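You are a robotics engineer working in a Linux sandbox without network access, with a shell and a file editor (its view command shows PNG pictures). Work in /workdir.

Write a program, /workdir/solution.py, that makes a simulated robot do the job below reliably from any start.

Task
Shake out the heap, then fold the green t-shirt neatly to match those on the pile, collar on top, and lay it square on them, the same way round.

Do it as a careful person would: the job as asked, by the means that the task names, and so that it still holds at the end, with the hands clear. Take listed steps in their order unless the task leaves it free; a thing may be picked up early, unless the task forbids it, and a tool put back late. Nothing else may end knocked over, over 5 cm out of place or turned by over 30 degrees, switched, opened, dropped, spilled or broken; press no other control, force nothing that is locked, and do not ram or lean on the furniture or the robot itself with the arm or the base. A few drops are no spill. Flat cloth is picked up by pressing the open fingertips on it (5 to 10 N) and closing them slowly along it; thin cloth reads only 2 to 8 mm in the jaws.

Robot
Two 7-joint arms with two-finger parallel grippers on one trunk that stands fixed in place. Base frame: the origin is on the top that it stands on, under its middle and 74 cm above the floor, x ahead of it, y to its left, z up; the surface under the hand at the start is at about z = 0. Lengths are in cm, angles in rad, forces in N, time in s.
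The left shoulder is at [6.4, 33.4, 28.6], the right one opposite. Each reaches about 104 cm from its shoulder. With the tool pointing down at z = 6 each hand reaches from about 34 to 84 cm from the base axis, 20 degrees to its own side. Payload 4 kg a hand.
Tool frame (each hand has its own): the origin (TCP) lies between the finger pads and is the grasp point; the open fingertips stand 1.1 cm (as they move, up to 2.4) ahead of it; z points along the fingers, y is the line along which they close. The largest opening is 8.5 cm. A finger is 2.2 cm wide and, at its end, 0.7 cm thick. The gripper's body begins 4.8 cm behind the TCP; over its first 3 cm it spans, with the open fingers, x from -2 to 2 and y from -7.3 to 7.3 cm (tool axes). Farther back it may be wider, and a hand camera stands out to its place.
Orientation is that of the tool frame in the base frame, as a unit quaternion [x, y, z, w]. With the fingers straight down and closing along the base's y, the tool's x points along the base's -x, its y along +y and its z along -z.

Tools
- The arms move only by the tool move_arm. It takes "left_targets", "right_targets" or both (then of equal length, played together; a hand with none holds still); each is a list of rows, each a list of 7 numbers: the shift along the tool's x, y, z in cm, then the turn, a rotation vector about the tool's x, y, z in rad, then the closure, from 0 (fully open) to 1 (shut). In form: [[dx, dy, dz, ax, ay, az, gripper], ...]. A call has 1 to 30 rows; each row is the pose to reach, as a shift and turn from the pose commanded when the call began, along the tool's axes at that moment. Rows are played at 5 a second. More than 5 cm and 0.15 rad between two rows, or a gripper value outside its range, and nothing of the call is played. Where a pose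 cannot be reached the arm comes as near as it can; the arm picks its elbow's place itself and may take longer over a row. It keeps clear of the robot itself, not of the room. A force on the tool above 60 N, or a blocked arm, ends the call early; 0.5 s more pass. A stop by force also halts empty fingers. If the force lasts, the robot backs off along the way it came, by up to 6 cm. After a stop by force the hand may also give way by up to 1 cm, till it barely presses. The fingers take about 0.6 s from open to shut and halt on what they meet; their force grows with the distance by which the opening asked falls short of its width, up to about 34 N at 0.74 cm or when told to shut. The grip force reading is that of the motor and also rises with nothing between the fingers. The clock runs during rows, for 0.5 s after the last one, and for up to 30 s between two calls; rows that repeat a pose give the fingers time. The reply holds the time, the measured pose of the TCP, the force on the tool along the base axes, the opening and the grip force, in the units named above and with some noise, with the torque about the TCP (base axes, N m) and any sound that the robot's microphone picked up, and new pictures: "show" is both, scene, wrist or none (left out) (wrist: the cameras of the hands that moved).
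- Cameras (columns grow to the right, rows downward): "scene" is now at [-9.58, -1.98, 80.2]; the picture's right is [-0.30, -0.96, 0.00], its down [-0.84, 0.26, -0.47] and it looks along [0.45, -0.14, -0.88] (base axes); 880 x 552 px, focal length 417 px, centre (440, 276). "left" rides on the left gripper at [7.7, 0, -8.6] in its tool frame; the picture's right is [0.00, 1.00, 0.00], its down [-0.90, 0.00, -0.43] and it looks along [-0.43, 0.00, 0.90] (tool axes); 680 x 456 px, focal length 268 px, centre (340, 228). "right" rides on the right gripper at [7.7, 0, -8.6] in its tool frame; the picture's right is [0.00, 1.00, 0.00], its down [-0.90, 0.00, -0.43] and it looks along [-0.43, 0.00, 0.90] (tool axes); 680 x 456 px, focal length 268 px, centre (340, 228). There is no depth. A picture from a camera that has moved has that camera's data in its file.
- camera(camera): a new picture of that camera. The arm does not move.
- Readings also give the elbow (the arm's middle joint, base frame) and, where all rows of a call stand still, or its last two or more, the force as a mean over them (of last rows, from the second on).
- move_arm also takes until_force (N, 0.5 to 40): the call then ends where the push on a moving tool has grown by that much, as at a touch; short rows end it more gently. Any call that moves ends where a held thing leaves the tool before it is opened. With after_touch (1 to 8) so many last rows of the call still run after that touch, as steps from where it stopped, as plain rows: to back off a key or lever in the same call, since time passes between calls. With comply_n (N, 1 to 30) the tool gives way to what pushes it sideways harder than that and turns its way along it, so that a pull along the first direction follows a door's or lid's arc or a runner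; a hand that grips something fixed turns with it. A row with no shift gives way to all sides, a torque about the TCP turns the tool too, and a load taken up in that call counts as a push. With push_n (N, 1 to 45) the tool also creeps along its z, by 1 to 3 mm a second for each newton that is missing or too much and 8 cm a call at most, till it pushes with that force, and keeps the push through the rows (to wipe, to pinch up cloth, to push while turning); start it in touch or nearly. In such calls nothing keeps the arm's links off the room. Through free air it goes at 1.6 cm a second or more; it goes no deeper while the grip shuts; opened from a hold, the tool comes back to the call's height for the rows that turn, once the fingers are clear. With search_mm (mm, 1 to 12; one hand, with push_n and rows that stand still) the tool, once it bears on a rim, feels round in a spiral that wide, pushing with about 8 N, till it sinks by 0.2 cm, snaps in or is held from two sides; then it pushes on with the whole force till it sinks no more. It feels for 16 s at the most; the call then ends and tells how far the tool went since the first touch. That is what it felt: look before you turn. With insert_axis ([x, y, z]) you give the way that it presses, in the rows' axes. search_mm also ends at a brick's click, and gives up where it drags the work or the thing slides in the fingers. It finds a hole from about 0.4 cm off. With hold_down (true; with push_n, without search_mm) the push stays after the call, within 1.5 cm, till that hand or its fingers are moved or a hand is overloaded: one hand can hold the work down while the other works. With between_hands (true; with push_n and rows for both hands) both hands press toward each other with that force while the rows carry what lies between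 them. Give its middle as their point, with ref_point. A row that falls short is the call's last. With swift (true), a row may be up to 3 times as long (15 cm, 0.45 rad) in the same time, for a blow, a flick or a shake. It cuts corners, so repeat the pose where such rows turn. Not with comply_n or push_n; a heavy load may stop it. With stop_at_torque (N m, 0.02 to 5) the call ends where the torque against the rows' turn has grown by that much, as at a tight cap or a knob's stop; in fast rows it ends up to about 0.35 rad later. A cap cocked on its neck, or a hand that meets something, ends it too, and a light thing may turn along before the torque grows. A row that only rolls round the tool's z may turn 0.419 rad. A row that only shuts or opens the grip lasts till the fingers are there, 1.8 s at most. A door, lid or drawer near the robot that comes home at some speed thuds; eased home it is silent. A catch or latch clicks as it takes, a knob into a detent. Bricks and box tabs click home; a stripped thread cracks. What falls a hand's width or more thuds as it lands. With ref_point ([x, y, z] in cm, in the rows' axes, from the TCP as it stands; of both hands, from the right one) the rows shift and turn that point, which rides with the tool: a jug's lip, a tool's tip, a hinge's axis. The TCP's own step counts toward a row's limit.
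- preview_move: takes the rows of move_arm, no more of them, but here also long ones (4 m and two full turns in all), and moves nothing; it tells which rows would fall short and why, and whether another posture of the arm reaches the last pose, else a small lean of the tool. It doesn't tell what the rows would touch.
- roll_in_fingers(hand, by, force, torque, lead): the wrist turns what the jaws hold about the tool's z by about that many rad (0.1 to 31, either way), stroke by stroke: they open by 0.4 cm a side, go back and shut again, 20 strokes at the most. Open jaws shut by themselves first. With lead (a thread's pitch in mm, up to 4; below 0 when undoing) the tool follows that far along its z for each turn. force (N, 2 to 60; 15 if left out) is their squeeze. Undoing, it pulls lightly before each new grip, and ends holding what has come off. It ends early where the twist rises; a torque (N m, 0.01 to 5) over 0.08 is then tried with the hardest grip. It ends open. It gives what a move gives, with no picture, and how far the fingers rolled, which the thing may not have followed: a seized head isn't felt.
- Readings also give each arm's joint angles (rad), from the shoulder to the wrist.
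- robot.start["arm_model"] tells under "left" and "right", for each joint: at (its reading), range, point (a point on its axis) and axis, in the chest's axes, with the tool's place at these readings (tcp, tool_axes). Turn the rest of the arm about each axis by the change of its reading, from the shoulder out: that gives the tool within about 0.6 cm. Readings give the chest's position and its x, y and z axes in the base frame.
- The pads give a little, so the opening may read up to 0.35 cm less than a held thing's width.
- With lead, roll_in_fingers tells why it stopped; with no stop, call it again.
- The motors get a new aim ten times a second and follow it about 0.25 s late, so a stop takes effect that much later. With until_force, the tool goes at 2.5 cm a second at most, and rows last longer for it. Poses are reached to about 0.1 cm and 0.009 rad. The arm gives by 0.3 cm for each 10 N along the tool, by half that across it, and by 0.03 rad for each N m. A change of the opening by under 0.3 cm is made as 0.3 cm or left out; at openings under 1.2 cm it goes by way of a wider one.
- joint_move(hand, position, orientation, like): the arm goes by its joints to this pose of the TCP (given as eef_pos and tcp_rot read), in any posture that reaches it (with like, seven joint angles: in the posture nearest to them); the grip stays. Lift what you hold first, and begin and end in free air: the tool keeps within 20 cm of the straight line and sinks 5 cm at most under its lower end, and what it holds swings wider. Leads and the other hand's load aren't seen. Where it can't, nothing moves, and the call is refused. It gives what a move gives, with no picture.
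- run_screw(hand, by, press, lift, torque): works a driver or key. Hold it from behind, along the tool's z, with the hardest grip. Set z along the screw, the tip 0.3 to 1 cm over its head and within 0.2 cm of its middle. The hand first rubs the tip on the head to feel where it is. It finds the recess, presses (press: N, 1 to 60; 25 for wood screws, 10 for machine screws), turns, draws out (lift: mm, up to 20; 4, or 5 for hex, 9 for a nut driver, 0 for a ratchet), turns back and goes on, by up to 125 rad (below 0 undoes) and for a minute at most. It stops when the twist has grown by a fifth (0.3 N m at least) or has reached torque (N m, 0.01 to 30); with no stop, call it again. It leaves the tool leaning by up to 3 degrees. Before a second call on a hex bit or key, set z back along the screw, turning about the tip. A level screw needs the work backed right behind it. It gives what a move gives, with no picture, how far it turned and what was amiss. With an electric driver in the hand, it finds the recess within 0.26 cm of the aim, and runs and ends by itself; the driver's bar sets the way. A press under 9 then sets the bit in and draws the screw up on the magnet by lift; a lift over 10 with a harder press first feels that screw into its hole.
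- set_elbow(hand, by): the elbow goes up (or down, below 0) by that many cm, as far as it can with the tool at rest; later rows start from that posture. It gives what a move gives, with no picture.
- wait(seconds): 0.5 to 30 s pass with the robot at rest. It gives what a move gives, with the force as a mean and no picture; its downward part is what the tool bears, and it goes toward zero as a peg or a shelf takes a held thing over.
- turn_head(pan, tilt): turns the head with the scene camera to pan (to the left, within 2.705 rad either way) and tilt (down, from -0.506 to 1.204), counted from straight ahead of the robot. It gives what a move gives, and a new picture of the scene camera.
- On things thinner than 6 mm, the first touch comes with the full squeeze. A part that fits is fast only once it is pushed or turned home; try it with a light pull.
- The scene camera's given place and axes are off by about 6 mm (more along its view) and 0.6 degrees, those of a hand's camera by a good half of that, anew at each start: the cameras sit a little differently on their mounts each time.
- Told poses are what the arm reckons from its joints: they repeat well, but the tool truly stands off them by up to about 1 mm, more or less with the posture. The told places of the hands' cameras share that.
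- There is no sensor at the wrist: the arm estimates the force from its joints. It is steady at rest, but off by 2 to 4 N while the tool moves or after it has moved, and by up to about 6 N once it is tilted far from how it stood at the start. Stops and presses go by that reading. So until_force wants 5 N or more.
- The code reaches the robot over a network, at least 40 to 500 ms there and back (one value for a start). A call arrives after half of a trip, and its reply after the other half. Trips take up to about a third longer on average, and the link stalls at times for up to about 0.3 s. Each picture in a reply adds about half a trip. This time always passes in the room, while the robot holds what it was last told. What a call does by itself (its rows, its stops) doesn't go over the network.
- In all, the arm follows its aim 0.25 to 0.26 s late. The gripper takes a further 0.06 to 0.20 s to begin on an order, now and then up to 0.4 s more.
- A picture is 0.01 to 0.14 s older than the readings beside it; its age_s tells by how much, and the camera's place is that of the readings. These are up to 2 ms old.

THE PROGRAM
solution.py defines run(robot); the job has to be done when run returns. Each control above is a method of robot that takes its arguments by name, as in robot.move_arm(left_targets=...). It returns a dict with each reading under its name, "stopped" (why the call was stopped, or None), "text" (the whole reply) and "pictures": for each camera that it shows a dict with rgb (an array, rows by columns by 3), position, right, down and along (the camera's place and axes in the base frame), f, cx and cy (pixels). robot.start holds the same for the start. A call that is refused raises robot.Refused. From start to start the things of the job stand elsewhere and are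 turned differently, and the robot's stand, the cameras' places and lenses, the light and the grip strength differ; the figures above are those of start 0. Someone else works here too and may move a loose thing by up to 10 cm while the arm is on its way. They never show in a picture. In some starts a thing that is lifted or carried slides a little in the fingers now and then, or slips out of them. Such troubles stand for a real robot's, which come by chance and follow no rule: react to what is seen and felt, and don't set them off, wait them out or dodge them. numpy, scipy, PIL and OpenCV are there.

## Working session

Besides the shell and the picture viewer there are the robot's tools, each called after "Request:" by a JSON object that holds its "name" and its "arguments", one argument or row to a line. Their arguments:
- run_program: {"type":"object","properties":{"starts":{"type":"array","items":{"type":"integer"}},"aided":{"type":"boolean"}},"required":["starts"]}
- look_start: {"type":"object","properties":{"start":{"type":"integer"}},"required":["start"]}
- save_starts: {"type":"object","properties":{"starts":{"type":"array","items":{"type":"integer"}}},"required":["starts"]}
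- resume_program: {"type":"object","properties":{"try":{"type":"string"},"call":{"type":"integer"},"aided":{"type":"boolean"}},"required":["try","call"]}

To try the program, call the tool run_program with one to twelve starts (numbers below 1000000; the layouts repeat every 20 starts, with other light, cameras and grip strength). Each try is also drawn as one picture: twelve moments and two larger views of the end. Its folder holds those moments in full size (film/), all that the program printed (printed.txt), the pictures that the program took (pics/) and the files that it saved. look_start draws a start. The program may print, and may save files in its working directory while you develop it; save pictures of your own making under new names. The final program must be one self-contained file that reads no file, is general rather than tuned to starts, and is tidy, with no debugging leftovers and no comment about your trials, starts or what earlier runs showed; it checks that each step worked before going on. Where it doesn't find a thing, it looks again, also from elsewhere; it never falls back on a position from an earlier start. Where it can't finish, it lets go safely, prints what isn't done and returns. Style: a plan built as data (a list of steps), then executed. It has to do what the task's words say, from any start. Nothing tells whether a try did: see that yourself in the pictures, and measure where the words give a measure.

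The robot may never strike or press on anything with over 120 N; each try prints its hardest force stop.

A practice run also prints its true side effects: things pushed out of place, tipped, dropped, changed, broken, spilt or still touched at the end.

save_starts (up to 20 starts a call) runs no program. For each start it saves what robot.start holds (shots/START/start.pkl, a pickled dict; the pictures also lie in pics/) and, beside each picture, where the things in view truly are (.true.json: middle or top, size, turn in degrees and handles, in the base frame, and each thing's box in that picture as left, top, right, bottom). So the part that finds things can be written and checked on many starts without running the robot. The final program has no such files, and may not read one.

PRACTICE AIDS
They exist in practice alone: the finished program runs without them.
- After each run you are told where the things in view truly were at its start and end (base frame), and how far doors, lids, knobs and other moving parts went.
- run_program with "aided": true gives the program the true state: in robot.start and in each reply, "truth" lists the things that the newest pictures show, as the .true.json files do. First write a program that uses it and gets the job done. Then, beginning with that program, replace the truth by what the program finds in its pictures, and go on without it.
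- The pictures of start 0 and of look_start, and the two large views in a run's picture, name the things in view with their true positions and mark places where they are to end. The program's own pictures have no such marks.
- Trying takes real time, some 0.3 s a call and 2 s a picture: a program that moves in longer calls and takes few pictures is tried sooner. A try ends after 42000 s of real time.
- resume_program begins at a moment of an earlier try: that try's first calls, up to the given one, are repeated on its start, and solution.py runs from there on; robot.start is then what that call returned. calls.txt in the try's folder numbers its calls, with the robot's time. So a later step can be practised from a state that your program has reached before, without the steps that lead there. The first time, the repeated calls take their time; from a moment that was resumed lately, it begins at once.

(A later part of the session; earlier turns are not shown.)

View /workdir/pics/a.png

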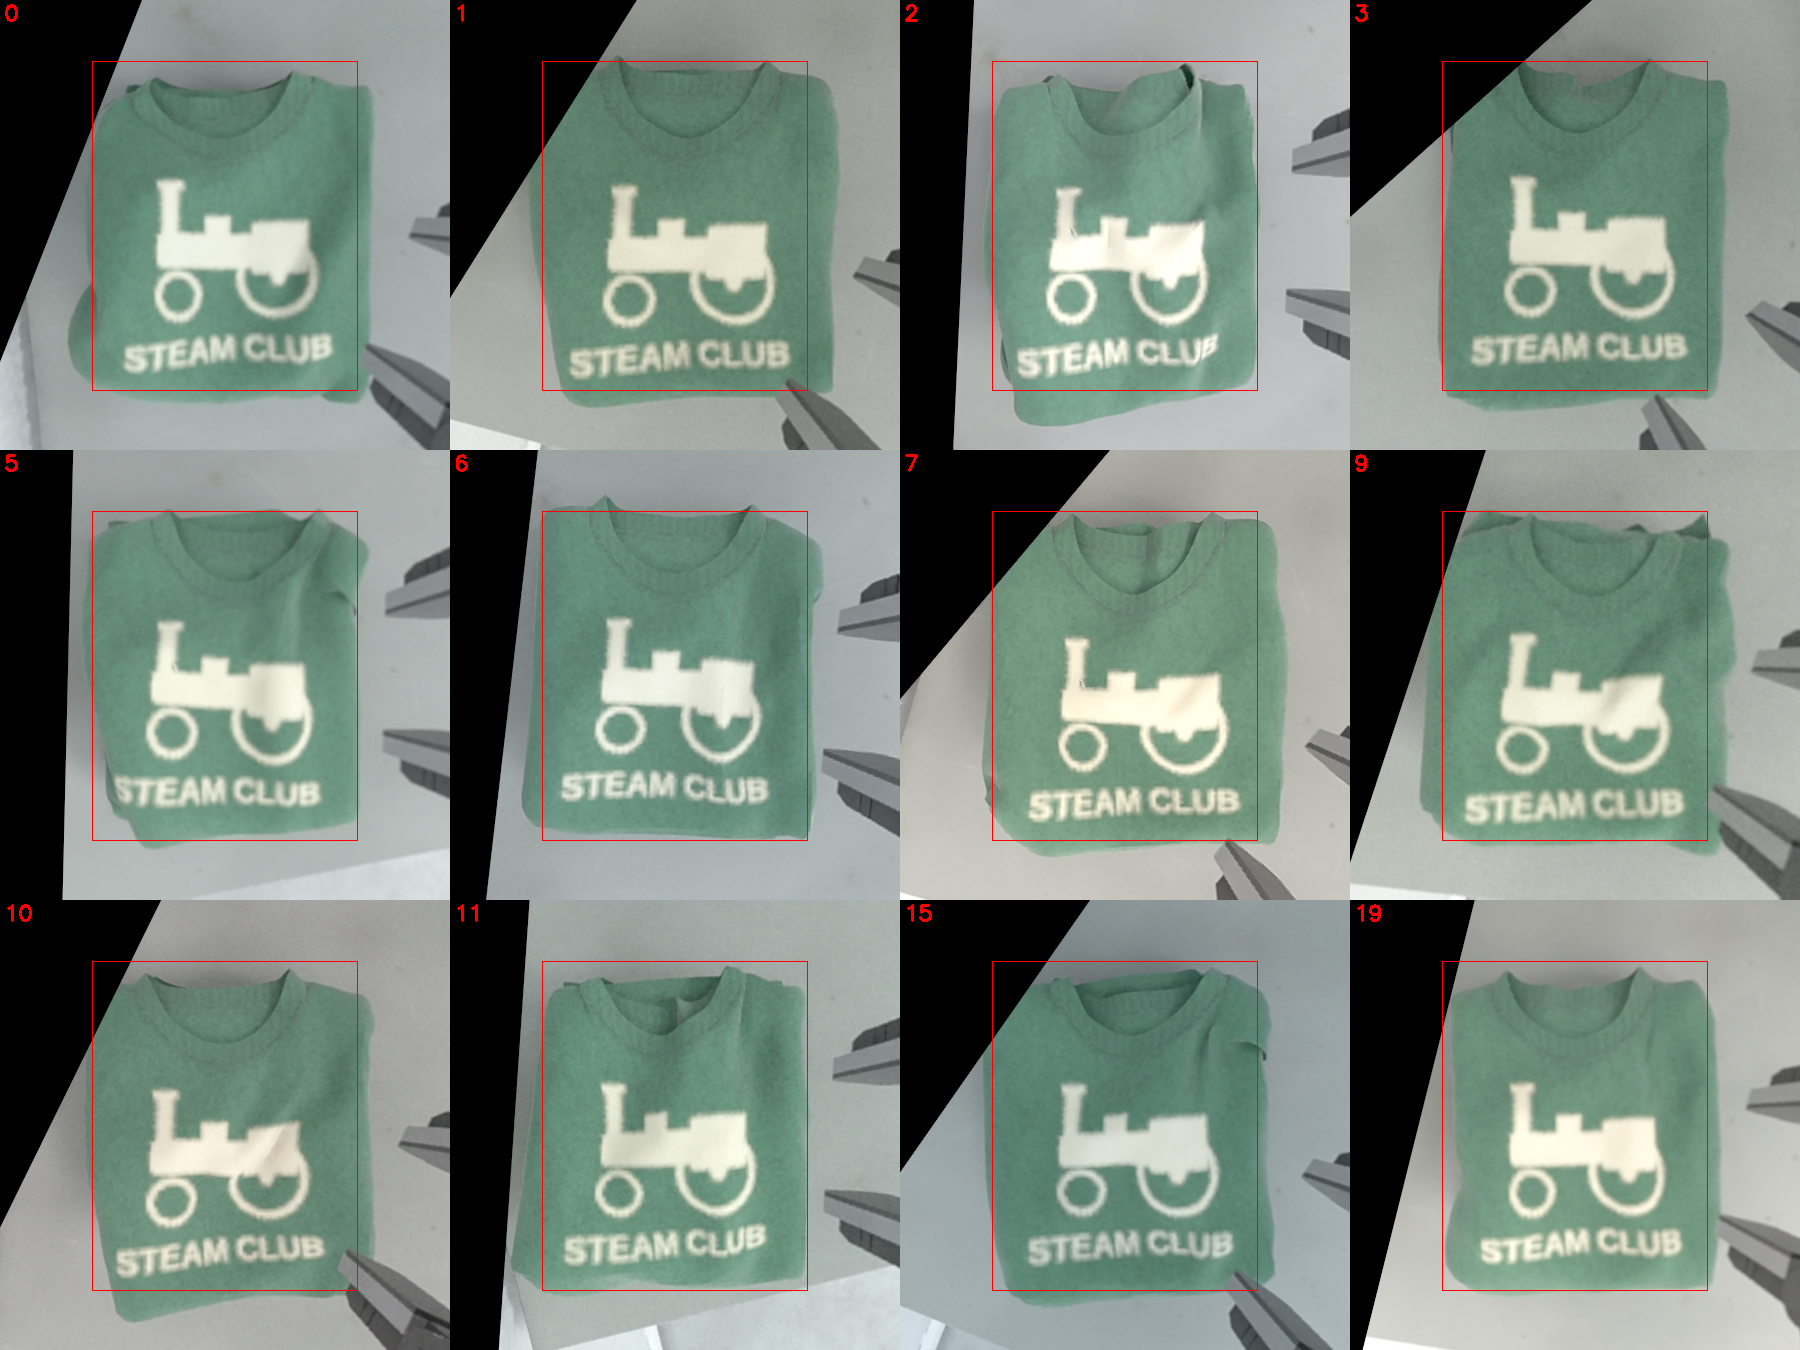

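View /workdir/pics/b.png

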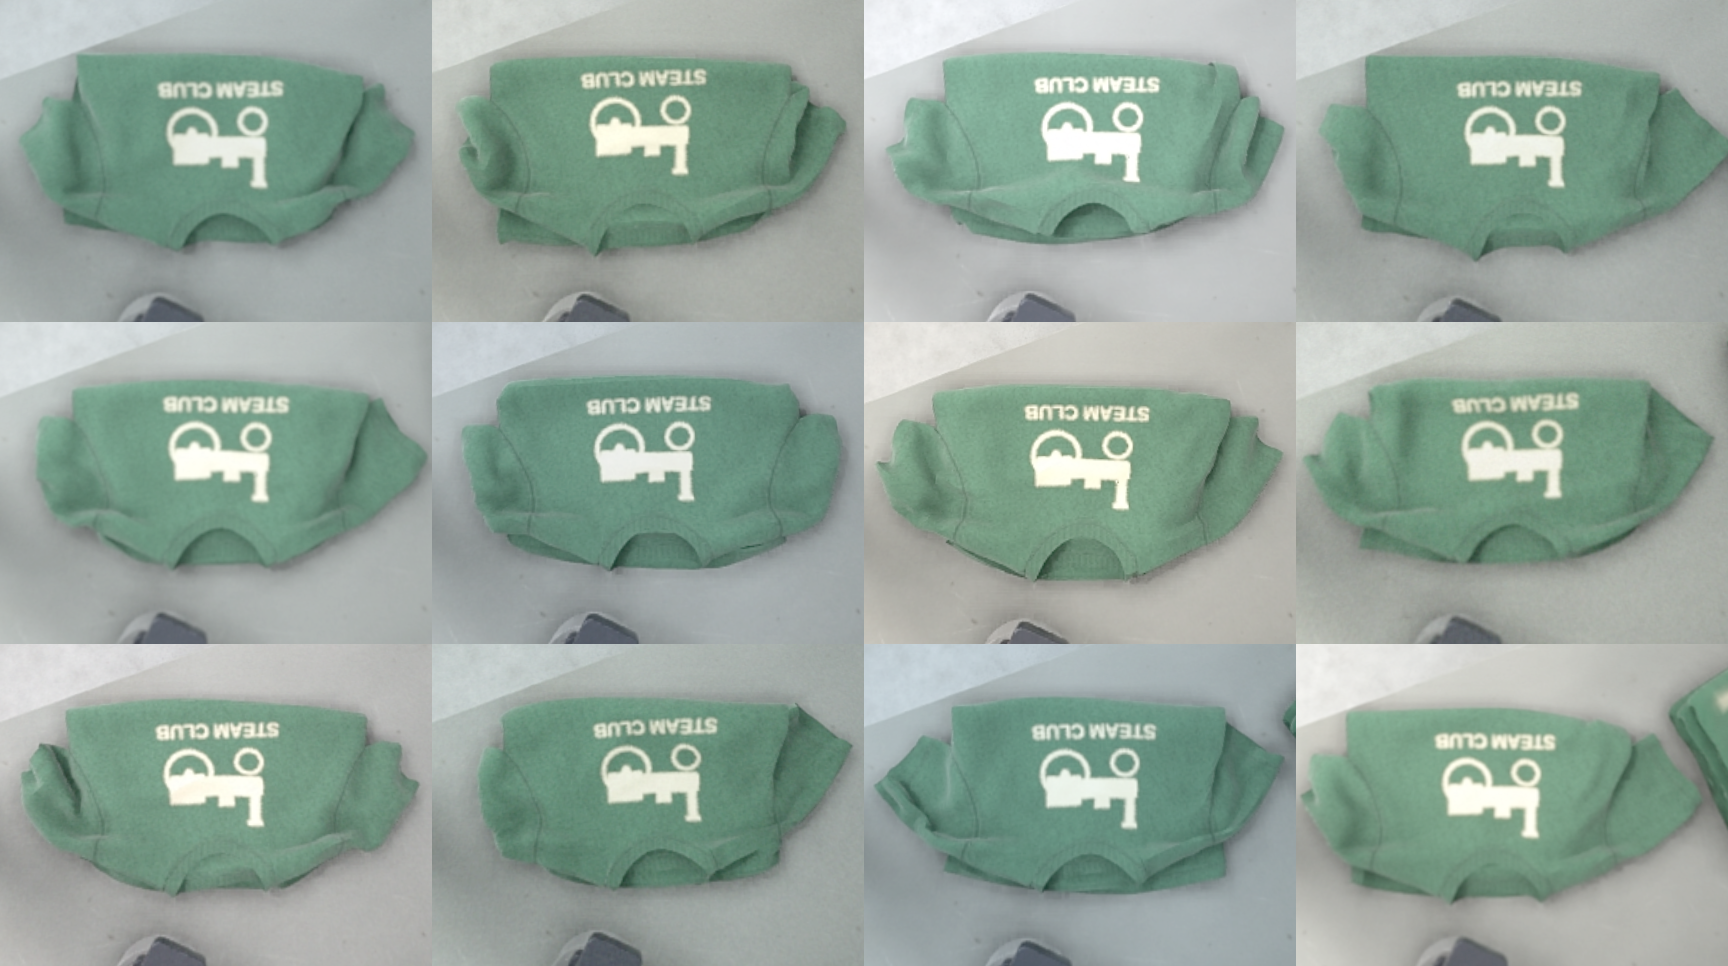

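```bash
cd /workdir/dev; wc -l c1.py c2.py c3.py r1.py dbg.py; cat c1.py
```

```text
  246 c1.py
  186 c2.py
  251 c3.py
   24 r1.py
   26 dbg.py
  733 total
"""Shake out a t-shirt, fold it like those on the pile and lay it on them.

Every stage is a pinch with both hands, a lift that lets the cloth hang flat, and a laying path.
A path that turns back half way leaves a fold, with the part laid first underneath.
Lengths are in cm and angles in degrees; a heading is counted from the base's x towards its y.
"""
from collections import namedtuple

import cv2
import numpy as np
from scipy.ndimage import gaussian_filter1d
from scipy.optimize import least_squares
from scipy.spatial.transform import Rotation as Rot

HANDS = ("left", "right")
SIDE = {"left": 1, "right": -1}
UP = np.array([0.0, 0.0, 1.0])

# The robot.
SHOULDER = {"left": np.array([6.4, 33.4, 28.6]), "right": np.array([6.4, -33.4, 28.6])}
WRIST_REACH = (26.0, 69.0)      # from the shoulder to the wrist
FOREARM = 31.4
ELBOW = {"left": (-20.0, 37.0), "right": (-3.0, 42.0)}      # its hindmost place, outward and up from the shoulder
WRIST = 31.0                    # from the wrist to the TCP
TIP = 2.4                       # from the TCP to the shut fingertips
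OPENING = 8.5
CAMERA = np.array([7.7, 0.0, -8.6 - TIP])       # from the fingertips, in the tool's axes


class Trouble(Exception):
    """A step did not work; the text says what was seen or felt."""


# ---------------------------------------------------------------- geometry

def heading(angle):
    return np.array([np.cos(np.radians(angle)), np.sin(np.radians(angle)), 0.0])


def bearing(v):
    return float(np.degrees(np.arctan2(v[1], v[0])))


def wrap(angle):
    return (angle + 180) % 360 - 180


def level(p, z=0.0):
    return np.array([p[0], p[1], z], float)


def span(a, b):
    return float(np.hypot(a[0] - b[0], a[1] - b[1]))


class Frame(namedtuple("Frame", "origin angle")):
    """A place and a heading; at() counts along the heading, to its left and upward."""

    def at(self, along=0.0, left=0.0, up=0.0):
        along, left, up = (np.asarray(v, float)[..., None] for v in (along, left, up))
        return self.origin + along * heading(self.angle) + left * heading(self.angle + 90) + up * UP

    def moved(self, along=0.0, left=0.0, up=0.0):
        return Frame(self.at(along, left, up), self.angle)

    def turned(self, angle):
        return Frame(self.origin, self.angle + angle)

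    def local(self, p):
        d = np.asarray(p) - self.origin
        return d @ heading(self.angle), d @ heading(self.angle + 90)


class Pose(namedtuple("Pose", "tip yaw lean", defaults=(np.zeros(3),))):
    """A hand: where its shut fingertips are, the heading of its camera side, and how far
    (the length of lean) and which way its fingers point off straight down."""

    @classmethod
    def of(cls, tcp, axes):
        z = axes[:, 2]
        lean = heading(bearing(z)) * np.degrees(np.arctan2(np.hypot(z[0], z[1]), -z[2]))
        upright = Rot.from_rotvec(-np.radians(np.cross(lean, UP))).apply(axes[:, 0])
        return cls(tcp + TIP * z, bearing(upright), lean)

    @property
    def axes(self):
        x = heading(self.yaw)
        upright = np.column_stack([x, np.cross(x, UP), -UP])
        return Rot.from_rotvec(np.radians(np.cross(self.lean, UP))).as_matrix() @ upright

    @property
    def tcp(self):
        return self.tip - TIP * self.axes[:, 2]

    def lifted(self, height):
        return self._replace(tip=self.tip + height * UP)

    def backed(self, distance):
        return self._replace(tip=self.tip - distance * self.axes[:, 2])

    def roll(self, hand):
        """The wrist's turn from its middle position."""
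        return wrap(self.yaw - bearing(self.tip - SHOULDER[hand]))

    def in_reach(self, hand):
        """The same pose, leaned just enough for the arm to reach it without swinging its elbow back."""
        pose, outward = self, heading(bearing(self.tip - SHOULDER[hand]))
        for _ in range(55):
            wrist = pose.tcp - WRIST * pose.axes[:, 2] - SHOULDER[hand]
            if np.linalg.norm(wrist) > WRIST_REACH[1]:
                pose = pose._replace(lean=pose.lean + outward)
            elif np.linalg.norm(wrist) < WRIST_REACH[0] or span((np.hypot(*wrist[:2]), wrist[2]), ELBOW[hand]) < FOREARM:
                pose = pose._replace(lean=pose.lean - outward)
            else:
                break
        return pose

    def towards(self, goal, hand, t):
        """The pose part of the way to goal; the wrist turns the way that avoids its stop."""
        swing = wrap(bearing(goal.tip - SHOULDER[hand]) - bearing(self.tip - SHOULDER[hand]))
        turn = goal.roll(hand) - self.roll(hand) + swing
        if abs(wrap(turn)) < 20:
            turn = wrap(turn)
        return Pose(self.tip + (goal.tip - self.tip) * t, self.yaw + turn * t,
                    self.lean + (goal.lean - self.lean) * t)


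class Arm:
    """Kinematics of one arm, to name its elbow-up posture for a pose."""

    def __init__(self, start, hand):
        model, chest = start["arm_model"][hand], np.array(start["chest position"])
        self.hand, self.zero, self.range = hand, np.array(model["at"]), np.array(model["range"])
        self.points, self.axes = np.array(model["point"]) + chest, np.array(model["axis"])
        self.tcp, self.tool = np.array(model["tcp"]) + chest, Rot.from_matrix(np.array(model["tool_axes"]).T)

    def forward(self, q):
        turn, shift, points, axes = Rot.identity(), np.zeros(3), [], []
        for point, axis, angle in zip(self.points, self.axes, q - self.zero):
            points.append(turn.apply(point) + shift)
            axes.append(turn.apply(axis))
            joint = Rot.from_rotvec(axis * angle)
            shift, turn = shift + turn.apply(point - joint.apply(point)), turn * joint
        return turn.apply(self.tcp) + shift, turn * self.tool, np.array(points), np.array(axes)

    def posture(self, pose):
        side, goal = SIDE[self.hand], Rot.from_matrix(pose.axes)
        outward = bearing(pose.tcp - WRIST * pose.axes[:, 2] - SHOULDER[self.hand])
        q = np.array([-side * np.radians(outward), 0.5, 0, 1.5, 0, 1.1, 0])
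        tcp, tool, _, _ = self.forward(q)
        q[6] = -side * np.radians(wrap(pose.yaw - Pose.of(tcp, tool.as_matrix()).yaw))
        for _ in range(25):
            tcp, tool, points, axes = self.forward(q)
            error = np.r_[(pose.tcp - tcp) / 100, 0.3 * (goal * tool.inv()).as_rotvec()]
            jacobian = np.vstack([np.cross(axes, (tcp - points) / 100).T, 0.3 * axes.T])
            jacobian[:, 2] = 0
            step = jacobian.T @ np.linalg.solve(jacobian @ jacobian.T + 1e-4 * np.eye(6), error)
            q = np.clip(q + step * 0.3 / max(0.3, np.abs(step).max()), *self.range.T)
        return q


# ---------------------------------------------------------------- motion

Leg = namedtuple("Leg", "poses opening rows", defaults=(None, 1))
Leg.__doc__ = "A straight piece of a move: goals by hand, the opening at its end, its least number of rows."


class Hands:
    """Moves both hands along legs and keeps the newest readings."""

    def __init__(self, robot):
        self.robot, self.readings = robot, robot.start
        self.opening = {h: OPENING * float(robot.start[h + "_width"] > 1.5) for h in HANDS}

    def pose(self, hand):
        axes = Rot.from_quat(self.readings[hand + "_tcp_rot"]).as_matrix()
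        return Pose.of(np.array(self.readings[hand + "_eef_pos"], float), axes)

    def raised(self, height, hands=HANDS):
        """The present poses, moved up to that height if they are lower."""
        poses = {h: self.pose(h) for h in hands}
        return {h: p._replace(tip=level(p.tip, max(height, p.tip[2]))) for h, p in poses.items()}

    def empty(self, hands=HANDS):
        return [h for h in hands if self.readings[h + "_width"] < 0.08]

    def rows(self, legs, step, turn):
        hands = list(legs[0].poses)
        now = {h: (self.pose(h), self.opening[h]) for h in hands}
        rows = []
        for leg in legs:
            goal = {h: (leg.poses[h].in_reach(h), now[h][1] if leg.opening is None else leg.opening) for h in hands}
            count = leg.rows
            for h in hands:
                way = [now[h][0].towards(goal[h][0], h, t) for t in np.linspace(0, 1, 7)]
                for a, b in zip(way, way[1:]):
                    angle = np.degrees(Rot.from_matrix(a.axes.T @ b.axes).magnitude())
                    count = max(count, int(np.ceil(6 * max(np.linalg.norm(b.tcp - a.tcp) / step, angle / turn))))
            for t in np.arange(1, count + 1) / count:
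                rows.append({h: (now[h][0].towards(goal[h][0], h, t), now[h][1] + (goal[h][1] - now[h][1]) * t)
                             for h in hands})
            now = goal
        return rows

    def move(self, *legs, step=4.6, swift=False, show=None, **options):
        """Plays the legs, step cm a row at most; returns the pictures asked for."""
        rows = self.rows(legs, 11 if swift else step, 18 if swift else 7.8)
        for first in range(0, len(rows), 30):
            part, targets = rows[first:first + 30], {}
            for h in part[0]:
                here = self.pose(h)
                targets[h + "_targets"] = [
                    [*(here.axes.T @ (pose.tcp - here.tcp)).tolist(),
                     *Rot.from_matrix(here.axes.T @ pose.axes).as_rotvec().tolist(),
                     float(np.clip(1 - opening / OPENING, 0, 1))] for pose, opening in (row[h] for row in part)]
                self.opening[h] = part[-1][h][1]
            if swift:
                options["swift"] = True
            if show and first + 30 >= len(rows):
                options["show"] = show
            self.readings = self.robot.move_arm(**targets, **options)
            if self.readings["stopped"]:
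                if "until_force" in options:
                    break
                raise Trouble(self.readings["stopped"])
        return self.readings.get("pictures", {})

    def travel(self, hand, pose):
        """Takes an empty hand through free air to the pose and ends with the elbow up."""
        pose, here = pose.in_reach(hand), self.pose(hand)
        if np.linalg.norm(pose.tip - here.tip) < 0.5 and np.allclose(pose.axes, here.axes, atol=0.03):
            return
        try:
            self.readings = self.robot.joint_move(
                hand=hand, position=pose.tcp.tolist(), orientation=Rot.from_matrix(pose.axes).as_quat().tolist(),
                like=Arm(self.robot.start, hand).posture(pose).tolist())
        except self.robot.Refused:
            self.move(Leg({hand: pose}))
        if self.readings["stopped"]:
            raise Trouble(self.readings["stopped"])

    def look_down(self, hand, spot, yaw, height=48.0):
        """A picture from that height straight above the spot."""
        pose = Pose(np.zeros(3), yaw, 7.5 * heading(yaw))
        self.travel(hand, pose._replace(tip=level(spot, height) - pose.axes @ CAMERA))
        return self.robot.camera(camera=hand)["pictures"][hand]
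```

```bash
cd /workdir/dev; cat c2.py
```

```text
# ---------------------------------------------------------------- seeing

CELL = 0.2      # of a top view


def project(picture, points):
    """The column, row and depth at which a picture shows the points."""
    d = np.asarray(points) - picture["position"]
    depth = np.maximum(d @ picture["along"], 1e-3)
    return np.stack([picture["cx"] + picture["f"] * (d @ picture["right"]) / depth,
                     picture["cy"] + picture["f"] * (d @ picture["down"]) / depth], -1)


def disc(radius):
    size = 2 * int(round(radius / CELL)) + 1
    return cv2.getStructuringElement(cv2.MORPH_ELLIPSE, (size, size))


class Patch(namedtuple("Patch", "points outline emblem")):
    """A piece of green cloth from above: its points, those round its edge and those of its print."""

    @property
    def area(self):
        return len(self.points) * CELL ** 2

    @property
    def middle(self):
        return self.points.mean(axis=0)

    def edge(self, frame, lefts):
        """Where the cloth ends along the frame's heading, on lines that far to its left (0 if they miss it)."""
        along, left = frame.local(self.outline)
        crossings = [along[(abs(left - offset) < 0.75 * CELL) & (along > 0)] for offset in np.atleast_1d(lefts)]
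        return np.array([c.min() + CELL if len(c) else 0.0 for c in crossings])


def pile_pixels(picture, green, pile):
    """The part of a picture that shows the pile; green at its rim goes to the pile or to other cloth, whichever is nearer."""
    inner, outer = (cv2.fillConvexPoly(np.zeros(green.shape, np.uint8),
                                       cv2.convexHull(project(picture, pile.corners(margin)).astype(np.int32)), 1)
                    for margin in (-1.5, 1.5))
    green = green.astype(np.uint8)
    other = cv2.morphologyEx(green & (1 - outer), cv2.MORPH_OPEN, np.ones((7, 7), np.uint8))
    seeds = np.select([inner > 0, green == 0, other > 0], [1, 2, 3]).astype(np.int32)
    parts = cv2.watershed(np.dstack([255 * (green | inner)] * 3), seeds)
    return cv2.dilate((parts == 1).astype(np.uint8), np.ones((3, 3), np.uint8)) > 0


def patches(picture, around, radius, pile=None):
    """The pieces of green cloth near a point, taken to lie at its height; the largest comes first."""
    red, green, blue = cv2.split(cv2.GaussianBlur(picture["rgb"].astype(np.float32), (0, 0), 0.9))
    greenness = (green - 0.65 * red - 0.35 * blue) / (green + 12)
    greenness -= np.median(greenness[green >= np.median(green)])
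    if pile is not None:
        greenness[pile_pixels(picture, greenness > 0.14, pile)] = 0
    steps = np.arange(-radius, radius, CELL)
    grid = Frame(np.asarray(around, float), 0).at(steps[:, None], steps[None, :])
    pixels = project(picture, grid).astype(np.float32)
    greenness, light = (cv2.remap(layer, pixels, None, cv2.INTER_LINEAR) for layer in (greenness, red))
    cloth = cv2.morphologyEx((greenness > 0.14).astype(np.uint8), cv2.MORPH_OPEN, disc(0.2))
    found = []
    for contour in cv2.findContours(cv2.morphologyEx(cloth, cv2.MORPH_CLOSE, disc(0.6)),
                                    cv2.RETR_EXTERNAL, cv2.CHAIN_APPROX_NONE)[0]:
        inside = cv2.drawContours(np.zeros_like(cloth), [contour], 0, 1, -1)
        if inside.sum() * CELL ** 2 > 15:
            usual = np.median(light[(inside & cloth) > 0])
            core = cv2.erode(inside, disc(0.6)) > 0
            emblem = core & (light > 2.1 * usual) & (greenness < 0.14)
            found.append(Patch(grid[inside > 0], grid[contour[:, 0, 1], contour[:, 0, 0]], grid[emblem]))
    return sorted(found, key=lambda patch: -patch.area)


def lined_up(points, angles, ways=(0,)):
    """The heading, of those given, across which the points fall into the sharpest lines."""
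    def sharpness(angle):
        depths = [points @ heading(angle + way) / CELL for way in ways]
        counts = [gaussian_filter1d(np.bincount((d - d.min()).astype(int) + 6, minlength=300) * 1.0, 1.5) for d in depths]
        return sum(c @ c for c in counts)
    return float(max(angles, key=sharpness))


def printed(picture, around, radius=30, pile=None, reach=100):
    """The piece of cloth with the most print within reach of the point."""
    found = [patch._replace(emblem=patch.emblem[np.linalg.norm(patch.emblem - around, axis=1) < reach])
             for patch in patches(picture, around, radius, pile)]
    found = [patch for patch in found if len(patch.emblem) * CELL ** 2 > 8]
    if not found:
        raise Trouble("no printed green cloth is in view")
    return max(found, key=lambda patch: len(patch.emblem))


class Block(namedtuple("Block", "frame length width")):
    """A box on the table, with its frame in the middle of its top. A pile's frame heads away from the collar."""

    @classmethod
    def of(cls, patch):
        middle = patch.emblem.mean(axis=0)
        near = patch.outline[np.linalg.norm(patch.outline - middle, axis=1) < 16]
        angle = lined_up(near, np.arange(0, 90, 0.5), (0, 90))
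        lines = np.arange(-6, 6.1, 0.5)
        frame = min((Frame(middle, wrap(angle + turn)) for turn in (0, 90, 180, 270)),
                    key=lambda f: np.median(patch.edge(f, lines)))      # the print lies nearest to the fold
        fold, collar = np.median(patch.edge(frame, lines)), np.percentile(patch.edge(frame.turned(180), lines), 90)
        frame = frame.moved((fold - collar) / 2)
        sides = [np.percentile(patch.edge(frame.turned(turn), lines), 35) for turn in (90, -90)]
        left, right = np.minimum(sides, min(sides) + 1.5)               # other cloth may touch one side
        return cls(frame.moved(0, (left - right) / 2), fold + collar, left + right)

    @property
    def top(self):
        return float(self.frame.origin[2])

    def corners(self, margin=0.0):
        along, left, up = np.meshgrid([-1, 1], [-1, 1], [-self.top, 0])
        return self.frame.at(along * (self.length / 2 + margin), left * (self.width / 2 + margin), up).reshape(-1, 3)

    def distance(self, points):
        along, left = self.frame.local(points)
        out = np.stack([abs(along) - self.length / 2, abs(left) - self.width / 2, points[..., 2] - self.top])
        return np.linalg.norm(np.maximum(out, 0), axis=0) + np.minimum(out.max(axis=0), 0)


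def locate_print(pictures, around):
    """From several views by one camera: the middle of a print, and the pixels by which that camera is off."""
    seen = [project(picture, printed(picture, around).emblem.mean(axis=0)) for picture in pictures]

    def misses(x):
        return np.concatenate([project(picture, x[:3]) + x[3:] - pixel for picture, pixel in zip(pictures, seen)])
    fit = least_squares(misses, np.r_[around, 0, 0])
    if np.abs(fit.fun).max() > 2 or np.abs(fit.x[3:]).max() > 14:
        raise Trouble("the views of the pile do not agree")
    return fit.x[:3], fit.x[3:]


def heap_ends(patch):
    """The two ends of a heap that lie farthest apart, each as a frame that heads out of the heap."""
    apart = np.linalg.norm(patch.outline[:, None] - patch.outline[None], axis=2)
    ends = []
    for tip in patch.outline[list(np.unravel_index(apart.argmax(), apart.shape))]:
        corner = patch.points[np.linalg.norm(patch.points - tip, axis=1) < 3.0].mean(axis=0)
        ends.append(Frame(corner, bearing(corner - patch.middle)))
    return ends


def print_frame(shirt, angle):
    """The middle of the print's collar end, on a shirt that lies with its hem roughly towards that heading."""
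    frame = Frame(shirt.emblem.mean(axis=0), lined_up(shirt.emblem, angle + np.arange(-15, 15.1, 0.5)))
    along, left = frame.local(shirt.emblem)
    return frame.moved(np.percentile(along, 0.5), np.percentile(left, (1, 99)).mean())


def straight_edge(shirt, frame, half):
    """The edge ahead of the frame, as a frame on it that heads out of the cloth, and how far it is from straight."""
    lefts = np.arange(-half, half + 0.1, 0.5)
    ends = shirt.edge(frame, lefts)
    slope, middle = np.polyfit(lefts, ends, 1)
    return frame.moved(middle).turned(-np.degrees(np.arctan(slope))), float(np.abs(ends - middle - slope * lefts).max())


def sides(shirt, frame):
    """The frame moved sideways to the middle of the cloth, and the cloth's width there."""
    left, right = (np.median(shirt.edge(frame.turned(turn), np.arange(-1.5, 1.6, 0.5))) for turn in (90, -90))
    return frame.moved(0, (left - right) / 2), left + right


def collar_tips(shirt, frame):
    """The two ends of the neckline, by hand; the frame lies on the print and heads towards the hem."""
    along, left = frame.local(shirt.outline)
    tips = {h: shirt.outline[np.argmax(0.25 * SIDE[h] * left - along - 9 * (abs(left) > 10))] for h in HANDS}
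    if span(*tips.values()) < 3:
        tips = {h: frame.at(-shirt.edge(frame.turned(180), -5.0 * SIDE[h])[0], 5.0 * SIDE[h]) for h in HANDS}
    return tips


def shoulders(shirt, frame, distance):
    """The points of the shoulder seams that lie that far from the ends of the neckline, by hand."""
    found = {}
    for h, tip in collar_tips(shirt, frame).items():
        along, left = Frame(tip, frame.angle).local(shirt.outline)
        ring = (abs(np.hypot(along, left) - distance) < CELL) & (SIDE[h] * left > 0)
        if not ring.any():
            raise Trouble("a shoulder does not show")
        found[h] = shirt.outline[ring][np.argmin(along[ring])]
    return found
```

```bash
cd /workdir/dev; cat c3.py
```

```text
# ---------------------------------------------------------------- the job

# Points of a hand that is ready to pinch, from its fingertips in the tool's axes.
HAND = np.array([[sx * x, sy * y, -back] for sx in (-1, 0, 1) for sy in (-1, 0, 1) for x, y, back in
                 ((1.1, 2.4, 0), (1.3, 2.9, 3.8), (1.8, 4.6, 5.8), (2, 6.3, 8), (2, 6.3, 10.5), (3.8, 3.8, 12.5),
                  (4.5, 4.5, 20))] + [[x, y, -back] for x in (6, 9.7) for y in (-2, 2) for back in (9, 13)])
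FOOT = (5.5, 9.0)       # radius and height of the foot of the head's mast
MAST = (Block(Frame(np.array([-4, 0, 14.0]), 0), 21.6, 6.4), Block(Frame(np.array([-7, 0, 90.0]), 0), 19, 5))
REST = Pose(np.array([30.0, 24.0, 36.0]), -40)      # of the left hand, while the right one looks
WORK = 25               # the heading across the free part of the table
PINCH = 3.2             # the opening from which cloth is pinched
CLOTH = 0.4             # the height of a shirt that lies flat


def between(poses):
    return span(poses["left"].tip, poses["right"].tip)


def abreast(frame, along, up, half, lean=0.0):
    """Both hands side by side, with the jaws along the frame's heading and the fingers leaned that way."""
    return {h: Pose(frame.at(along, SIDE[h] * half, up), frame.angle - 90, lean * heading(frame.angle)) for h in HANDS}


class Job:
    """The steps of the plan, and what they have found out so far."""

    def __init__(self, robot):
        self.robot, self.hands = robot, Hands(robot)
        self.pile = None
        self.camera_offset = np.zeros(2)

    # -- looking

    def look(self, spot, roll=None):
        """A picture from above; it is widest across the working heading, unless the wrist's roll is given."""
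        self.hands.travel("left", REST)
        picture = self.hands.look_down("right", spot, WORK if roll is None else bearing(spot - SHOULDER["right"]) + roll)
        return dict(picture, cx=picture["cx"] + self.camera_offset[0], cy=picture["cy"] + self.camera_offset[1])

    def search(self, find):
        """Looks round with the head until find makes something of the picture."""
        pan, tilt = self.robot.start["head pan, tilt"]
        for turn in (0, 0.6, -0.6, 1.3):
            try:
                return find(self.robot.turn_head(pan=pan + turn, tilt=tilt)["pictures"]["scene"])
            except Trouble as trouble:
                reason = trouble
                self.hands.travel("left", REST)
        raise reason

    def see_shirt(self, spot):
        spot = level(spot, CLOTH)
        return printed(self.look(spot), spot, 36, self.pile)

    def place(self, x, y, angle, needs):
        """A frame on the table, moved off the pile if that stands nearer than the room it needs."""
        towards_pile = heading(-45)
        room = (self.pile.corners() @ towards_pile).min()
        return Frame(np.array([x, y, 0.0]) + np.clip(room - needs, -6, 0) * towards_pile, angle)

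    # -- handling

    def clearance(self, pose):
        """How far a hand stays from the pile and the mast while it comes in along its fingers."""
        points = np.vstack([pose.backed(distance).tip + HAND @ pose.axes.T for distance in range(0, 16, 2)])
        foot = np.maximum(np.hypot(points[:, 0], points[:, 1]) - FOOT[0], points[:, 2] - FOOT[1])
        mast = min(foot.min(), *(np.maximum(block.distance(points), FOOT[1] - points[:, 2]).min() for block in MAST))
        return min(mast - 0.7, self.pile.distance(points).min())

    def fit_in(self, hand, end, outward_lean=8.0):
        """The pose for pinching an end of the heap that keeps the hand off the pile and the mast.
        The hand leans only the way that keeps both fingertips level."""
        def cost(turn, lean):
            outward = end.angle + 8 + turn
            pose = Pose(end.origin, outward + 180 * (hand == "left"), -lean * heading(outward)).in_reach(hand)
            crowding = max(0.0, 1.2 - self.clearance(pose)) + max(0.0, abs(pose.roll(hand)) - 165)
            return abs(turn) / 30 + abs(lean - outward_lean) / 14 + crowding + crowding ** 2, pose
        return min((cost(turn, lean) for turn in range(-90, 91, 10) for lean in range(-24, 21, 4)),
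                   key=lambda pair: pair[0])[1]

    def pinch(self, poses, opening=PINCH, depth=0.0):
        """Presses the open fingertips on the cloth, closes them along it and lifts it a little."""
        poses = {h: pose.in_reach(h) for h, pose in poses.items()}
        poses = {h: pose._replace(tip=level(pose.tip, np.abs(pose.axes[2, :2]) @ (1.1, opening / 2) - depth))
                 for h, pose in poses.items()}

        def above(height):
            return {h: pose.lifted(height) for h, pose in poses.items()}

        def pressing(width):
            return Leg(above(0.1 - 0.022 * max(0.0, width - 1) ** 2), width)      # the tips close along an arc
        for hand in ("right", "left"):
            self.hands.travel(hand, poses[hand].backed(21))
        self.hands.move(Leg({h: pose.backed(13) for h, pose in poses.items()}, opening), Leg(above(1.2)), *(pressing(opening * part) for part in (1, 1, 0.67, 0.33, 0)),
                        Leg(above(0.25)), Leg(above(3.0)), show="wrist")
        self.check_hold()
        return poses

    def check_hold(self):
        empty = self.hands.empty()
        if empty:
            raise Trouble("nothing is in the %s hand" % " and the ".join(empty))

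    def stretch(self, line, half, most):
        """Draws the hands apart until the cloth between them is taut, and returns half their distance then.
        line gives their poses for half their distance."""
        self.hands.move(Leg(line(most)), step=0.5, until_force=5.0)
        self.check_hold()
        reached = between({h: self.hands.pose(h) for h in HANDS}) / 2
        print("stretch", round(half, 2), "->", round(reached, 2), "of", round(most, 2), bool(self.hands.readings["stopped"]))
        return reached - V["ease"] if self.hands.readings["stopped"] else most

    def shake(self, line, heights):
        self.hands.move(*(Leg(line(height)) for height in heights for _ in range(2)), swift=True, show="scene")
        self.check_hold()

    def release(self, *legs, step=4.6):
        """Ends the legs by opening the jaws and drawing the hands straight up."""
        def above(height):
            return {h: pose.lifted(height) for h, pose in legs[-1].poses.items()}
        self.hands.move(*legs, step=step, show="both")
        self.check_hold()
        self.hands.move(Leg(above(0.5), PINCH + 0.3), Leg(above(1.5), rows=3), Leg(above(15)), show="scene")

    # -- steps

    def find_pile(self):
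        spot = self.search(lambda picture: printed(picture, np.array([25.0, -10.0, 5.0]), 60)).emblem.mean(axis=0)
        self.camera_offset = np.zeros(2)
        pictures = [self.look(spot + 12 * heading(100), -70), self.look(spot, -150), self.look(spot, -70)]
        spot, self.camera_offset = locate_print(pictures, spot)
        self.measure_pile(spot)
        print("pile", self.pile, spot, self.camera_offset)

    def measure_pile(self, spot):
        pile = Block.of(printed(self.look(spot, -70), spot, reach=13))
        if not (12 < pile.width < pile.length < 30):
            raise Trouble("the pile's outline is not that of a folded shirt")
        self.pile = pile

    def shake_out(self):
        def heap_in(picture, around=np.array([20.0, -5.0, 2.0]), radius=55):
            found = [patch for patch in patches(picture, around, radius, self.pile) if patch.area > 100]
            if not found:
                raise Trouble("the green shirt is not in view")
            return found[0]
        spot = level(self.search(heap_in).middle, CLOTH)
        ends = heap_ends(heap_in(self.look(spot, -135), spot, 35))
        ends.sort(key=lambda end: end.origin @ heading(-25))
        left = self.fit_in("left", ends[0])
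        right = self.fit_in("right", ends[1], 8 + max(0.0, left.lean @ heading(ends[0].angle)) / 2)
        poses = self.pinch({"left": left, "right": right}, depth=0.1)
        print("G1", poses, [self.clearance(p) for p in poses.values()])
        hem = self.place(32, 1, WORK, 39)
        self.hands.move(Leg({h: pose.backed(16) for h, pose in poses.items()}), Leg(abreast(hem, -1, 37.6, 20.5)))
        half = self.stretch(lambda half: abreast(hem, -1, 37.6, half), 20.5, V["half1"])
        self.shake(lambda up: abreast(hem, -1, up, half), (31.6, 41.6, 31.6, 39.6))
        path = ((4, 33, 0), (1.5, 30.5, 0), (-13, 14.6, V["in1"] / 2), (-16, 8.6, V["in1"]))
        self.release(*(Leg(abreast(hem, along, up, half - slack)) for along, up, slack in path))

    def spread(self):
        shirt = self.see_shirt(self.place(32, 1, WORK, 39).at(-3))
        hem, bow = straight_edge(shirt, Frame(shirt.middle, WORK), 9)
        middle, width = sides(shirt, hem.moved(-8))
        print("hem", hem, bow, middle, width)
        if bow > 3 or not 24 < width < 36 or abs(hem.angle - WORK) > 25:
            raise Trouble("the hem does not lie open")
        half = width / 2 - V["hem_in"]
        poses = self.pinch({h: Pose(middle.at(shirt.edge(middle, SIDE[h] * half)[0] - 3.5, SIDE[h] * half),
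                                    middle.angle - 90) for h in HANDS})
        half = between(poses) / 2
        collar = self.place(15, 0, 0, 35)
        self.hands.move(Leg(abreast(middle, -2, 15, half)), Leg(abreast(collar, 8, 43, half - 0.2)))
        half = self.stretch(lambda half: abreast(collar, 8, 43, half), half - 0.2, half + V["stretch2"])
        self.shake(lambda up: abreast(collar, 8, up, half), (47, 40, 47, 44))
        self.release(*(Leg(abreast(collar, along, up, half)) for along, up in ((0, 44), (1.5, 38), (12, 25.5), (27, 11), (V["far2"], 7))))
        self.lying = collar

    def halve(self):
        shirt = self.see_shirt(self.lying.at(11))
        frame = print_frame(shirt, self.lying.angle)
        seams = shoulders(shirt, frame, V["shoulder"])
        print("shoulders", frame, [np.round(frame.local(p), 1) for p in (*collar_tips(shirt, frame).values(), *seams.values())])
        poses = self.pinch({h: Pose(seams[h] + V["below"] * heading(frame.angle), frame.angle - 90) for h in HANDS})
        apart = between(poses) / 2
        end = self.place(17, 1, WORK, 34)
        self.hands.move(Leg({h: pose._replace(tip=pose.tip + 15 * UP + 5 * heading(frame.angle)) for h, pose in poses.items()}),
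                        Leg(abreast(end, 5, 42, apart - 0.2)))
        half = self.stretch(lambda half: abreast(end, 5, 42, half), apart - 0.2, apart + 3.5)
        self.shake(lambda up: abreast(end, 5, up, half), (46, 39, 46, 42))
        shift, tilt = V["shift"], -V["tilt"]
        if half > apart + 3.2:
            flat = self.place(15, 0, 0, 35)
            path = ((28, 40, 0), (26, 34, 0), (12, 16, 0), (4, 7, 0.6 * tilt), (0, 2.5, tilt))
            self.release(*(Leg(abreast(flat, along, up, half, lean)) for along, up, lean in path))
            self.lying = flat
            raise Trouble("nothing taut")
        path = ((-3.5 + shift, 40, 0), (-2 + shift, 35, 0), (7 + shift, 27, 0), (19.5 + shift, 15, 0), (13, 13, 0.3 * tilt),
                (6, 9, 0.7 * tilt), (0.7, 4.5, tilt), (0, 1.6, tilt))
        self.release(*(Leg(abreast(end, along, up, half - 0.3 * (up < 10), lean)) for along, up, lean in path), step=3.3)
        self.lying = end.moved(-7)

    def stack(self):
        self.measure_pile(self.pile.frame.origin)
        shirt = self.see_shirt(self.lying.at(11))
        frame = print_frame(shirt, self.lying.angle)
        fold, bow = straight_edge(shirt, frame, 9)
        length = 8.5 + span(fold.origin, frame.origin)
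        print("pile", self.pile)
        print("half-folded", frame, fold, "bow", round(bow, 2), "length", round(length, 2), "back", np.round(shirt.edge(frame.turned(180), (-9, -5, 0, 5, 9)), 1),
              "sides", sides(shirt, fold.moved(-2.5)))
        fold = Frame(fold.origin, (fold.angle + frame.angle) / 2)
        pile = self.pile.frame
        grips = {"left": -2.2, "right": -V["grip"]}

        def line(frame, left, up):
            ahead, across = heading(frame.angle), heading(frame.angle - 90) * np.clip(-2.2 * left, 0, 20)
            right = Pose(frame.at(grips["right"], left, up), frame.angle, 7 * ahead + across).in_reach("right")
            return {"right": right, "left": Pose(frame.at(grips["left"], left, up), frame.angle,
                                                 (right.lean @ ahead - 18) * ahead + across)}
        self.pinch(line(fold, V["a"], 0), V["pinch4"], V["depth4"])
        goal = pile.moved(length / 2, 0, 0.3)
        midway = Frame(level((fold.origin + goal.origin) / 2), fold.angle + wrap(goal.angle - fold.angle) / 2)
        self.hands.move(Leg(line(fold, V["a"] - 3, 14)), Leg(line(fold, V["a"] - 14, 36)), Leg(line(midway, 4, 41)),
                        Leg(line(goal, 9.2, 35.5)), Leg(line(goal, 9.2, 35.5), rows=2), show="both")
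        self.check_hold()
        k = V["turn"]
        path = ((0.5, 34), (k, 35 - k), (12.5, 14), (8, 7.5), (3.5, 3.2), (0, 2))
        self.hands.move(*(Leg(line(goal, V["near"] - x, up)) for x, up in path[:2]), step=3, show="both")
        self.release(*(Leg(line(goal, V["near"] - x, up)) for x, up in path[2:]), step=2.5)

    def inspect(self):
        spot = self.pile.frame.at(up=1.5)
        self.hands.move(Leg({"left": self.hands.pose("left").lifted(12)}))
        stack = printed(self.look(spot, -70), spot, reach=13)
        frame = Frame(spot, self.pile.frame.angle)
        print("stack print", np.round(frame.local(print_frame(stack, frame.angle).origin), 1), print_frame(stack, frame.angle).angle - frame.angle)
        for turn in (0, 180, 90, 270):
            print("stack edge", turn, np.round(stack.edge(frame.turned(turn), np.arange(-8, 8.1, 2)), 1))
        self.hands.look_down("right", spot, bearing(spot - SHOULDER["right"]) - 70, 33)
        self.robot.camera(camera="scene")
        self.hands.travel("right", Pose(np.array([30.0, -36, 45]), -70))
        pose = Pose(np.zeros(3), frame.angle - 90, 40 * heading(frame.angle + 180))
        self.hands.travel("left", pose._replace(tip=frame.at(27, 0, 20) - pose.axes @ CAMERA))
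        self.robot.camera(camera="left")
        self.robot.camera(camera="scene")

    def let_go(self):
        pass
```

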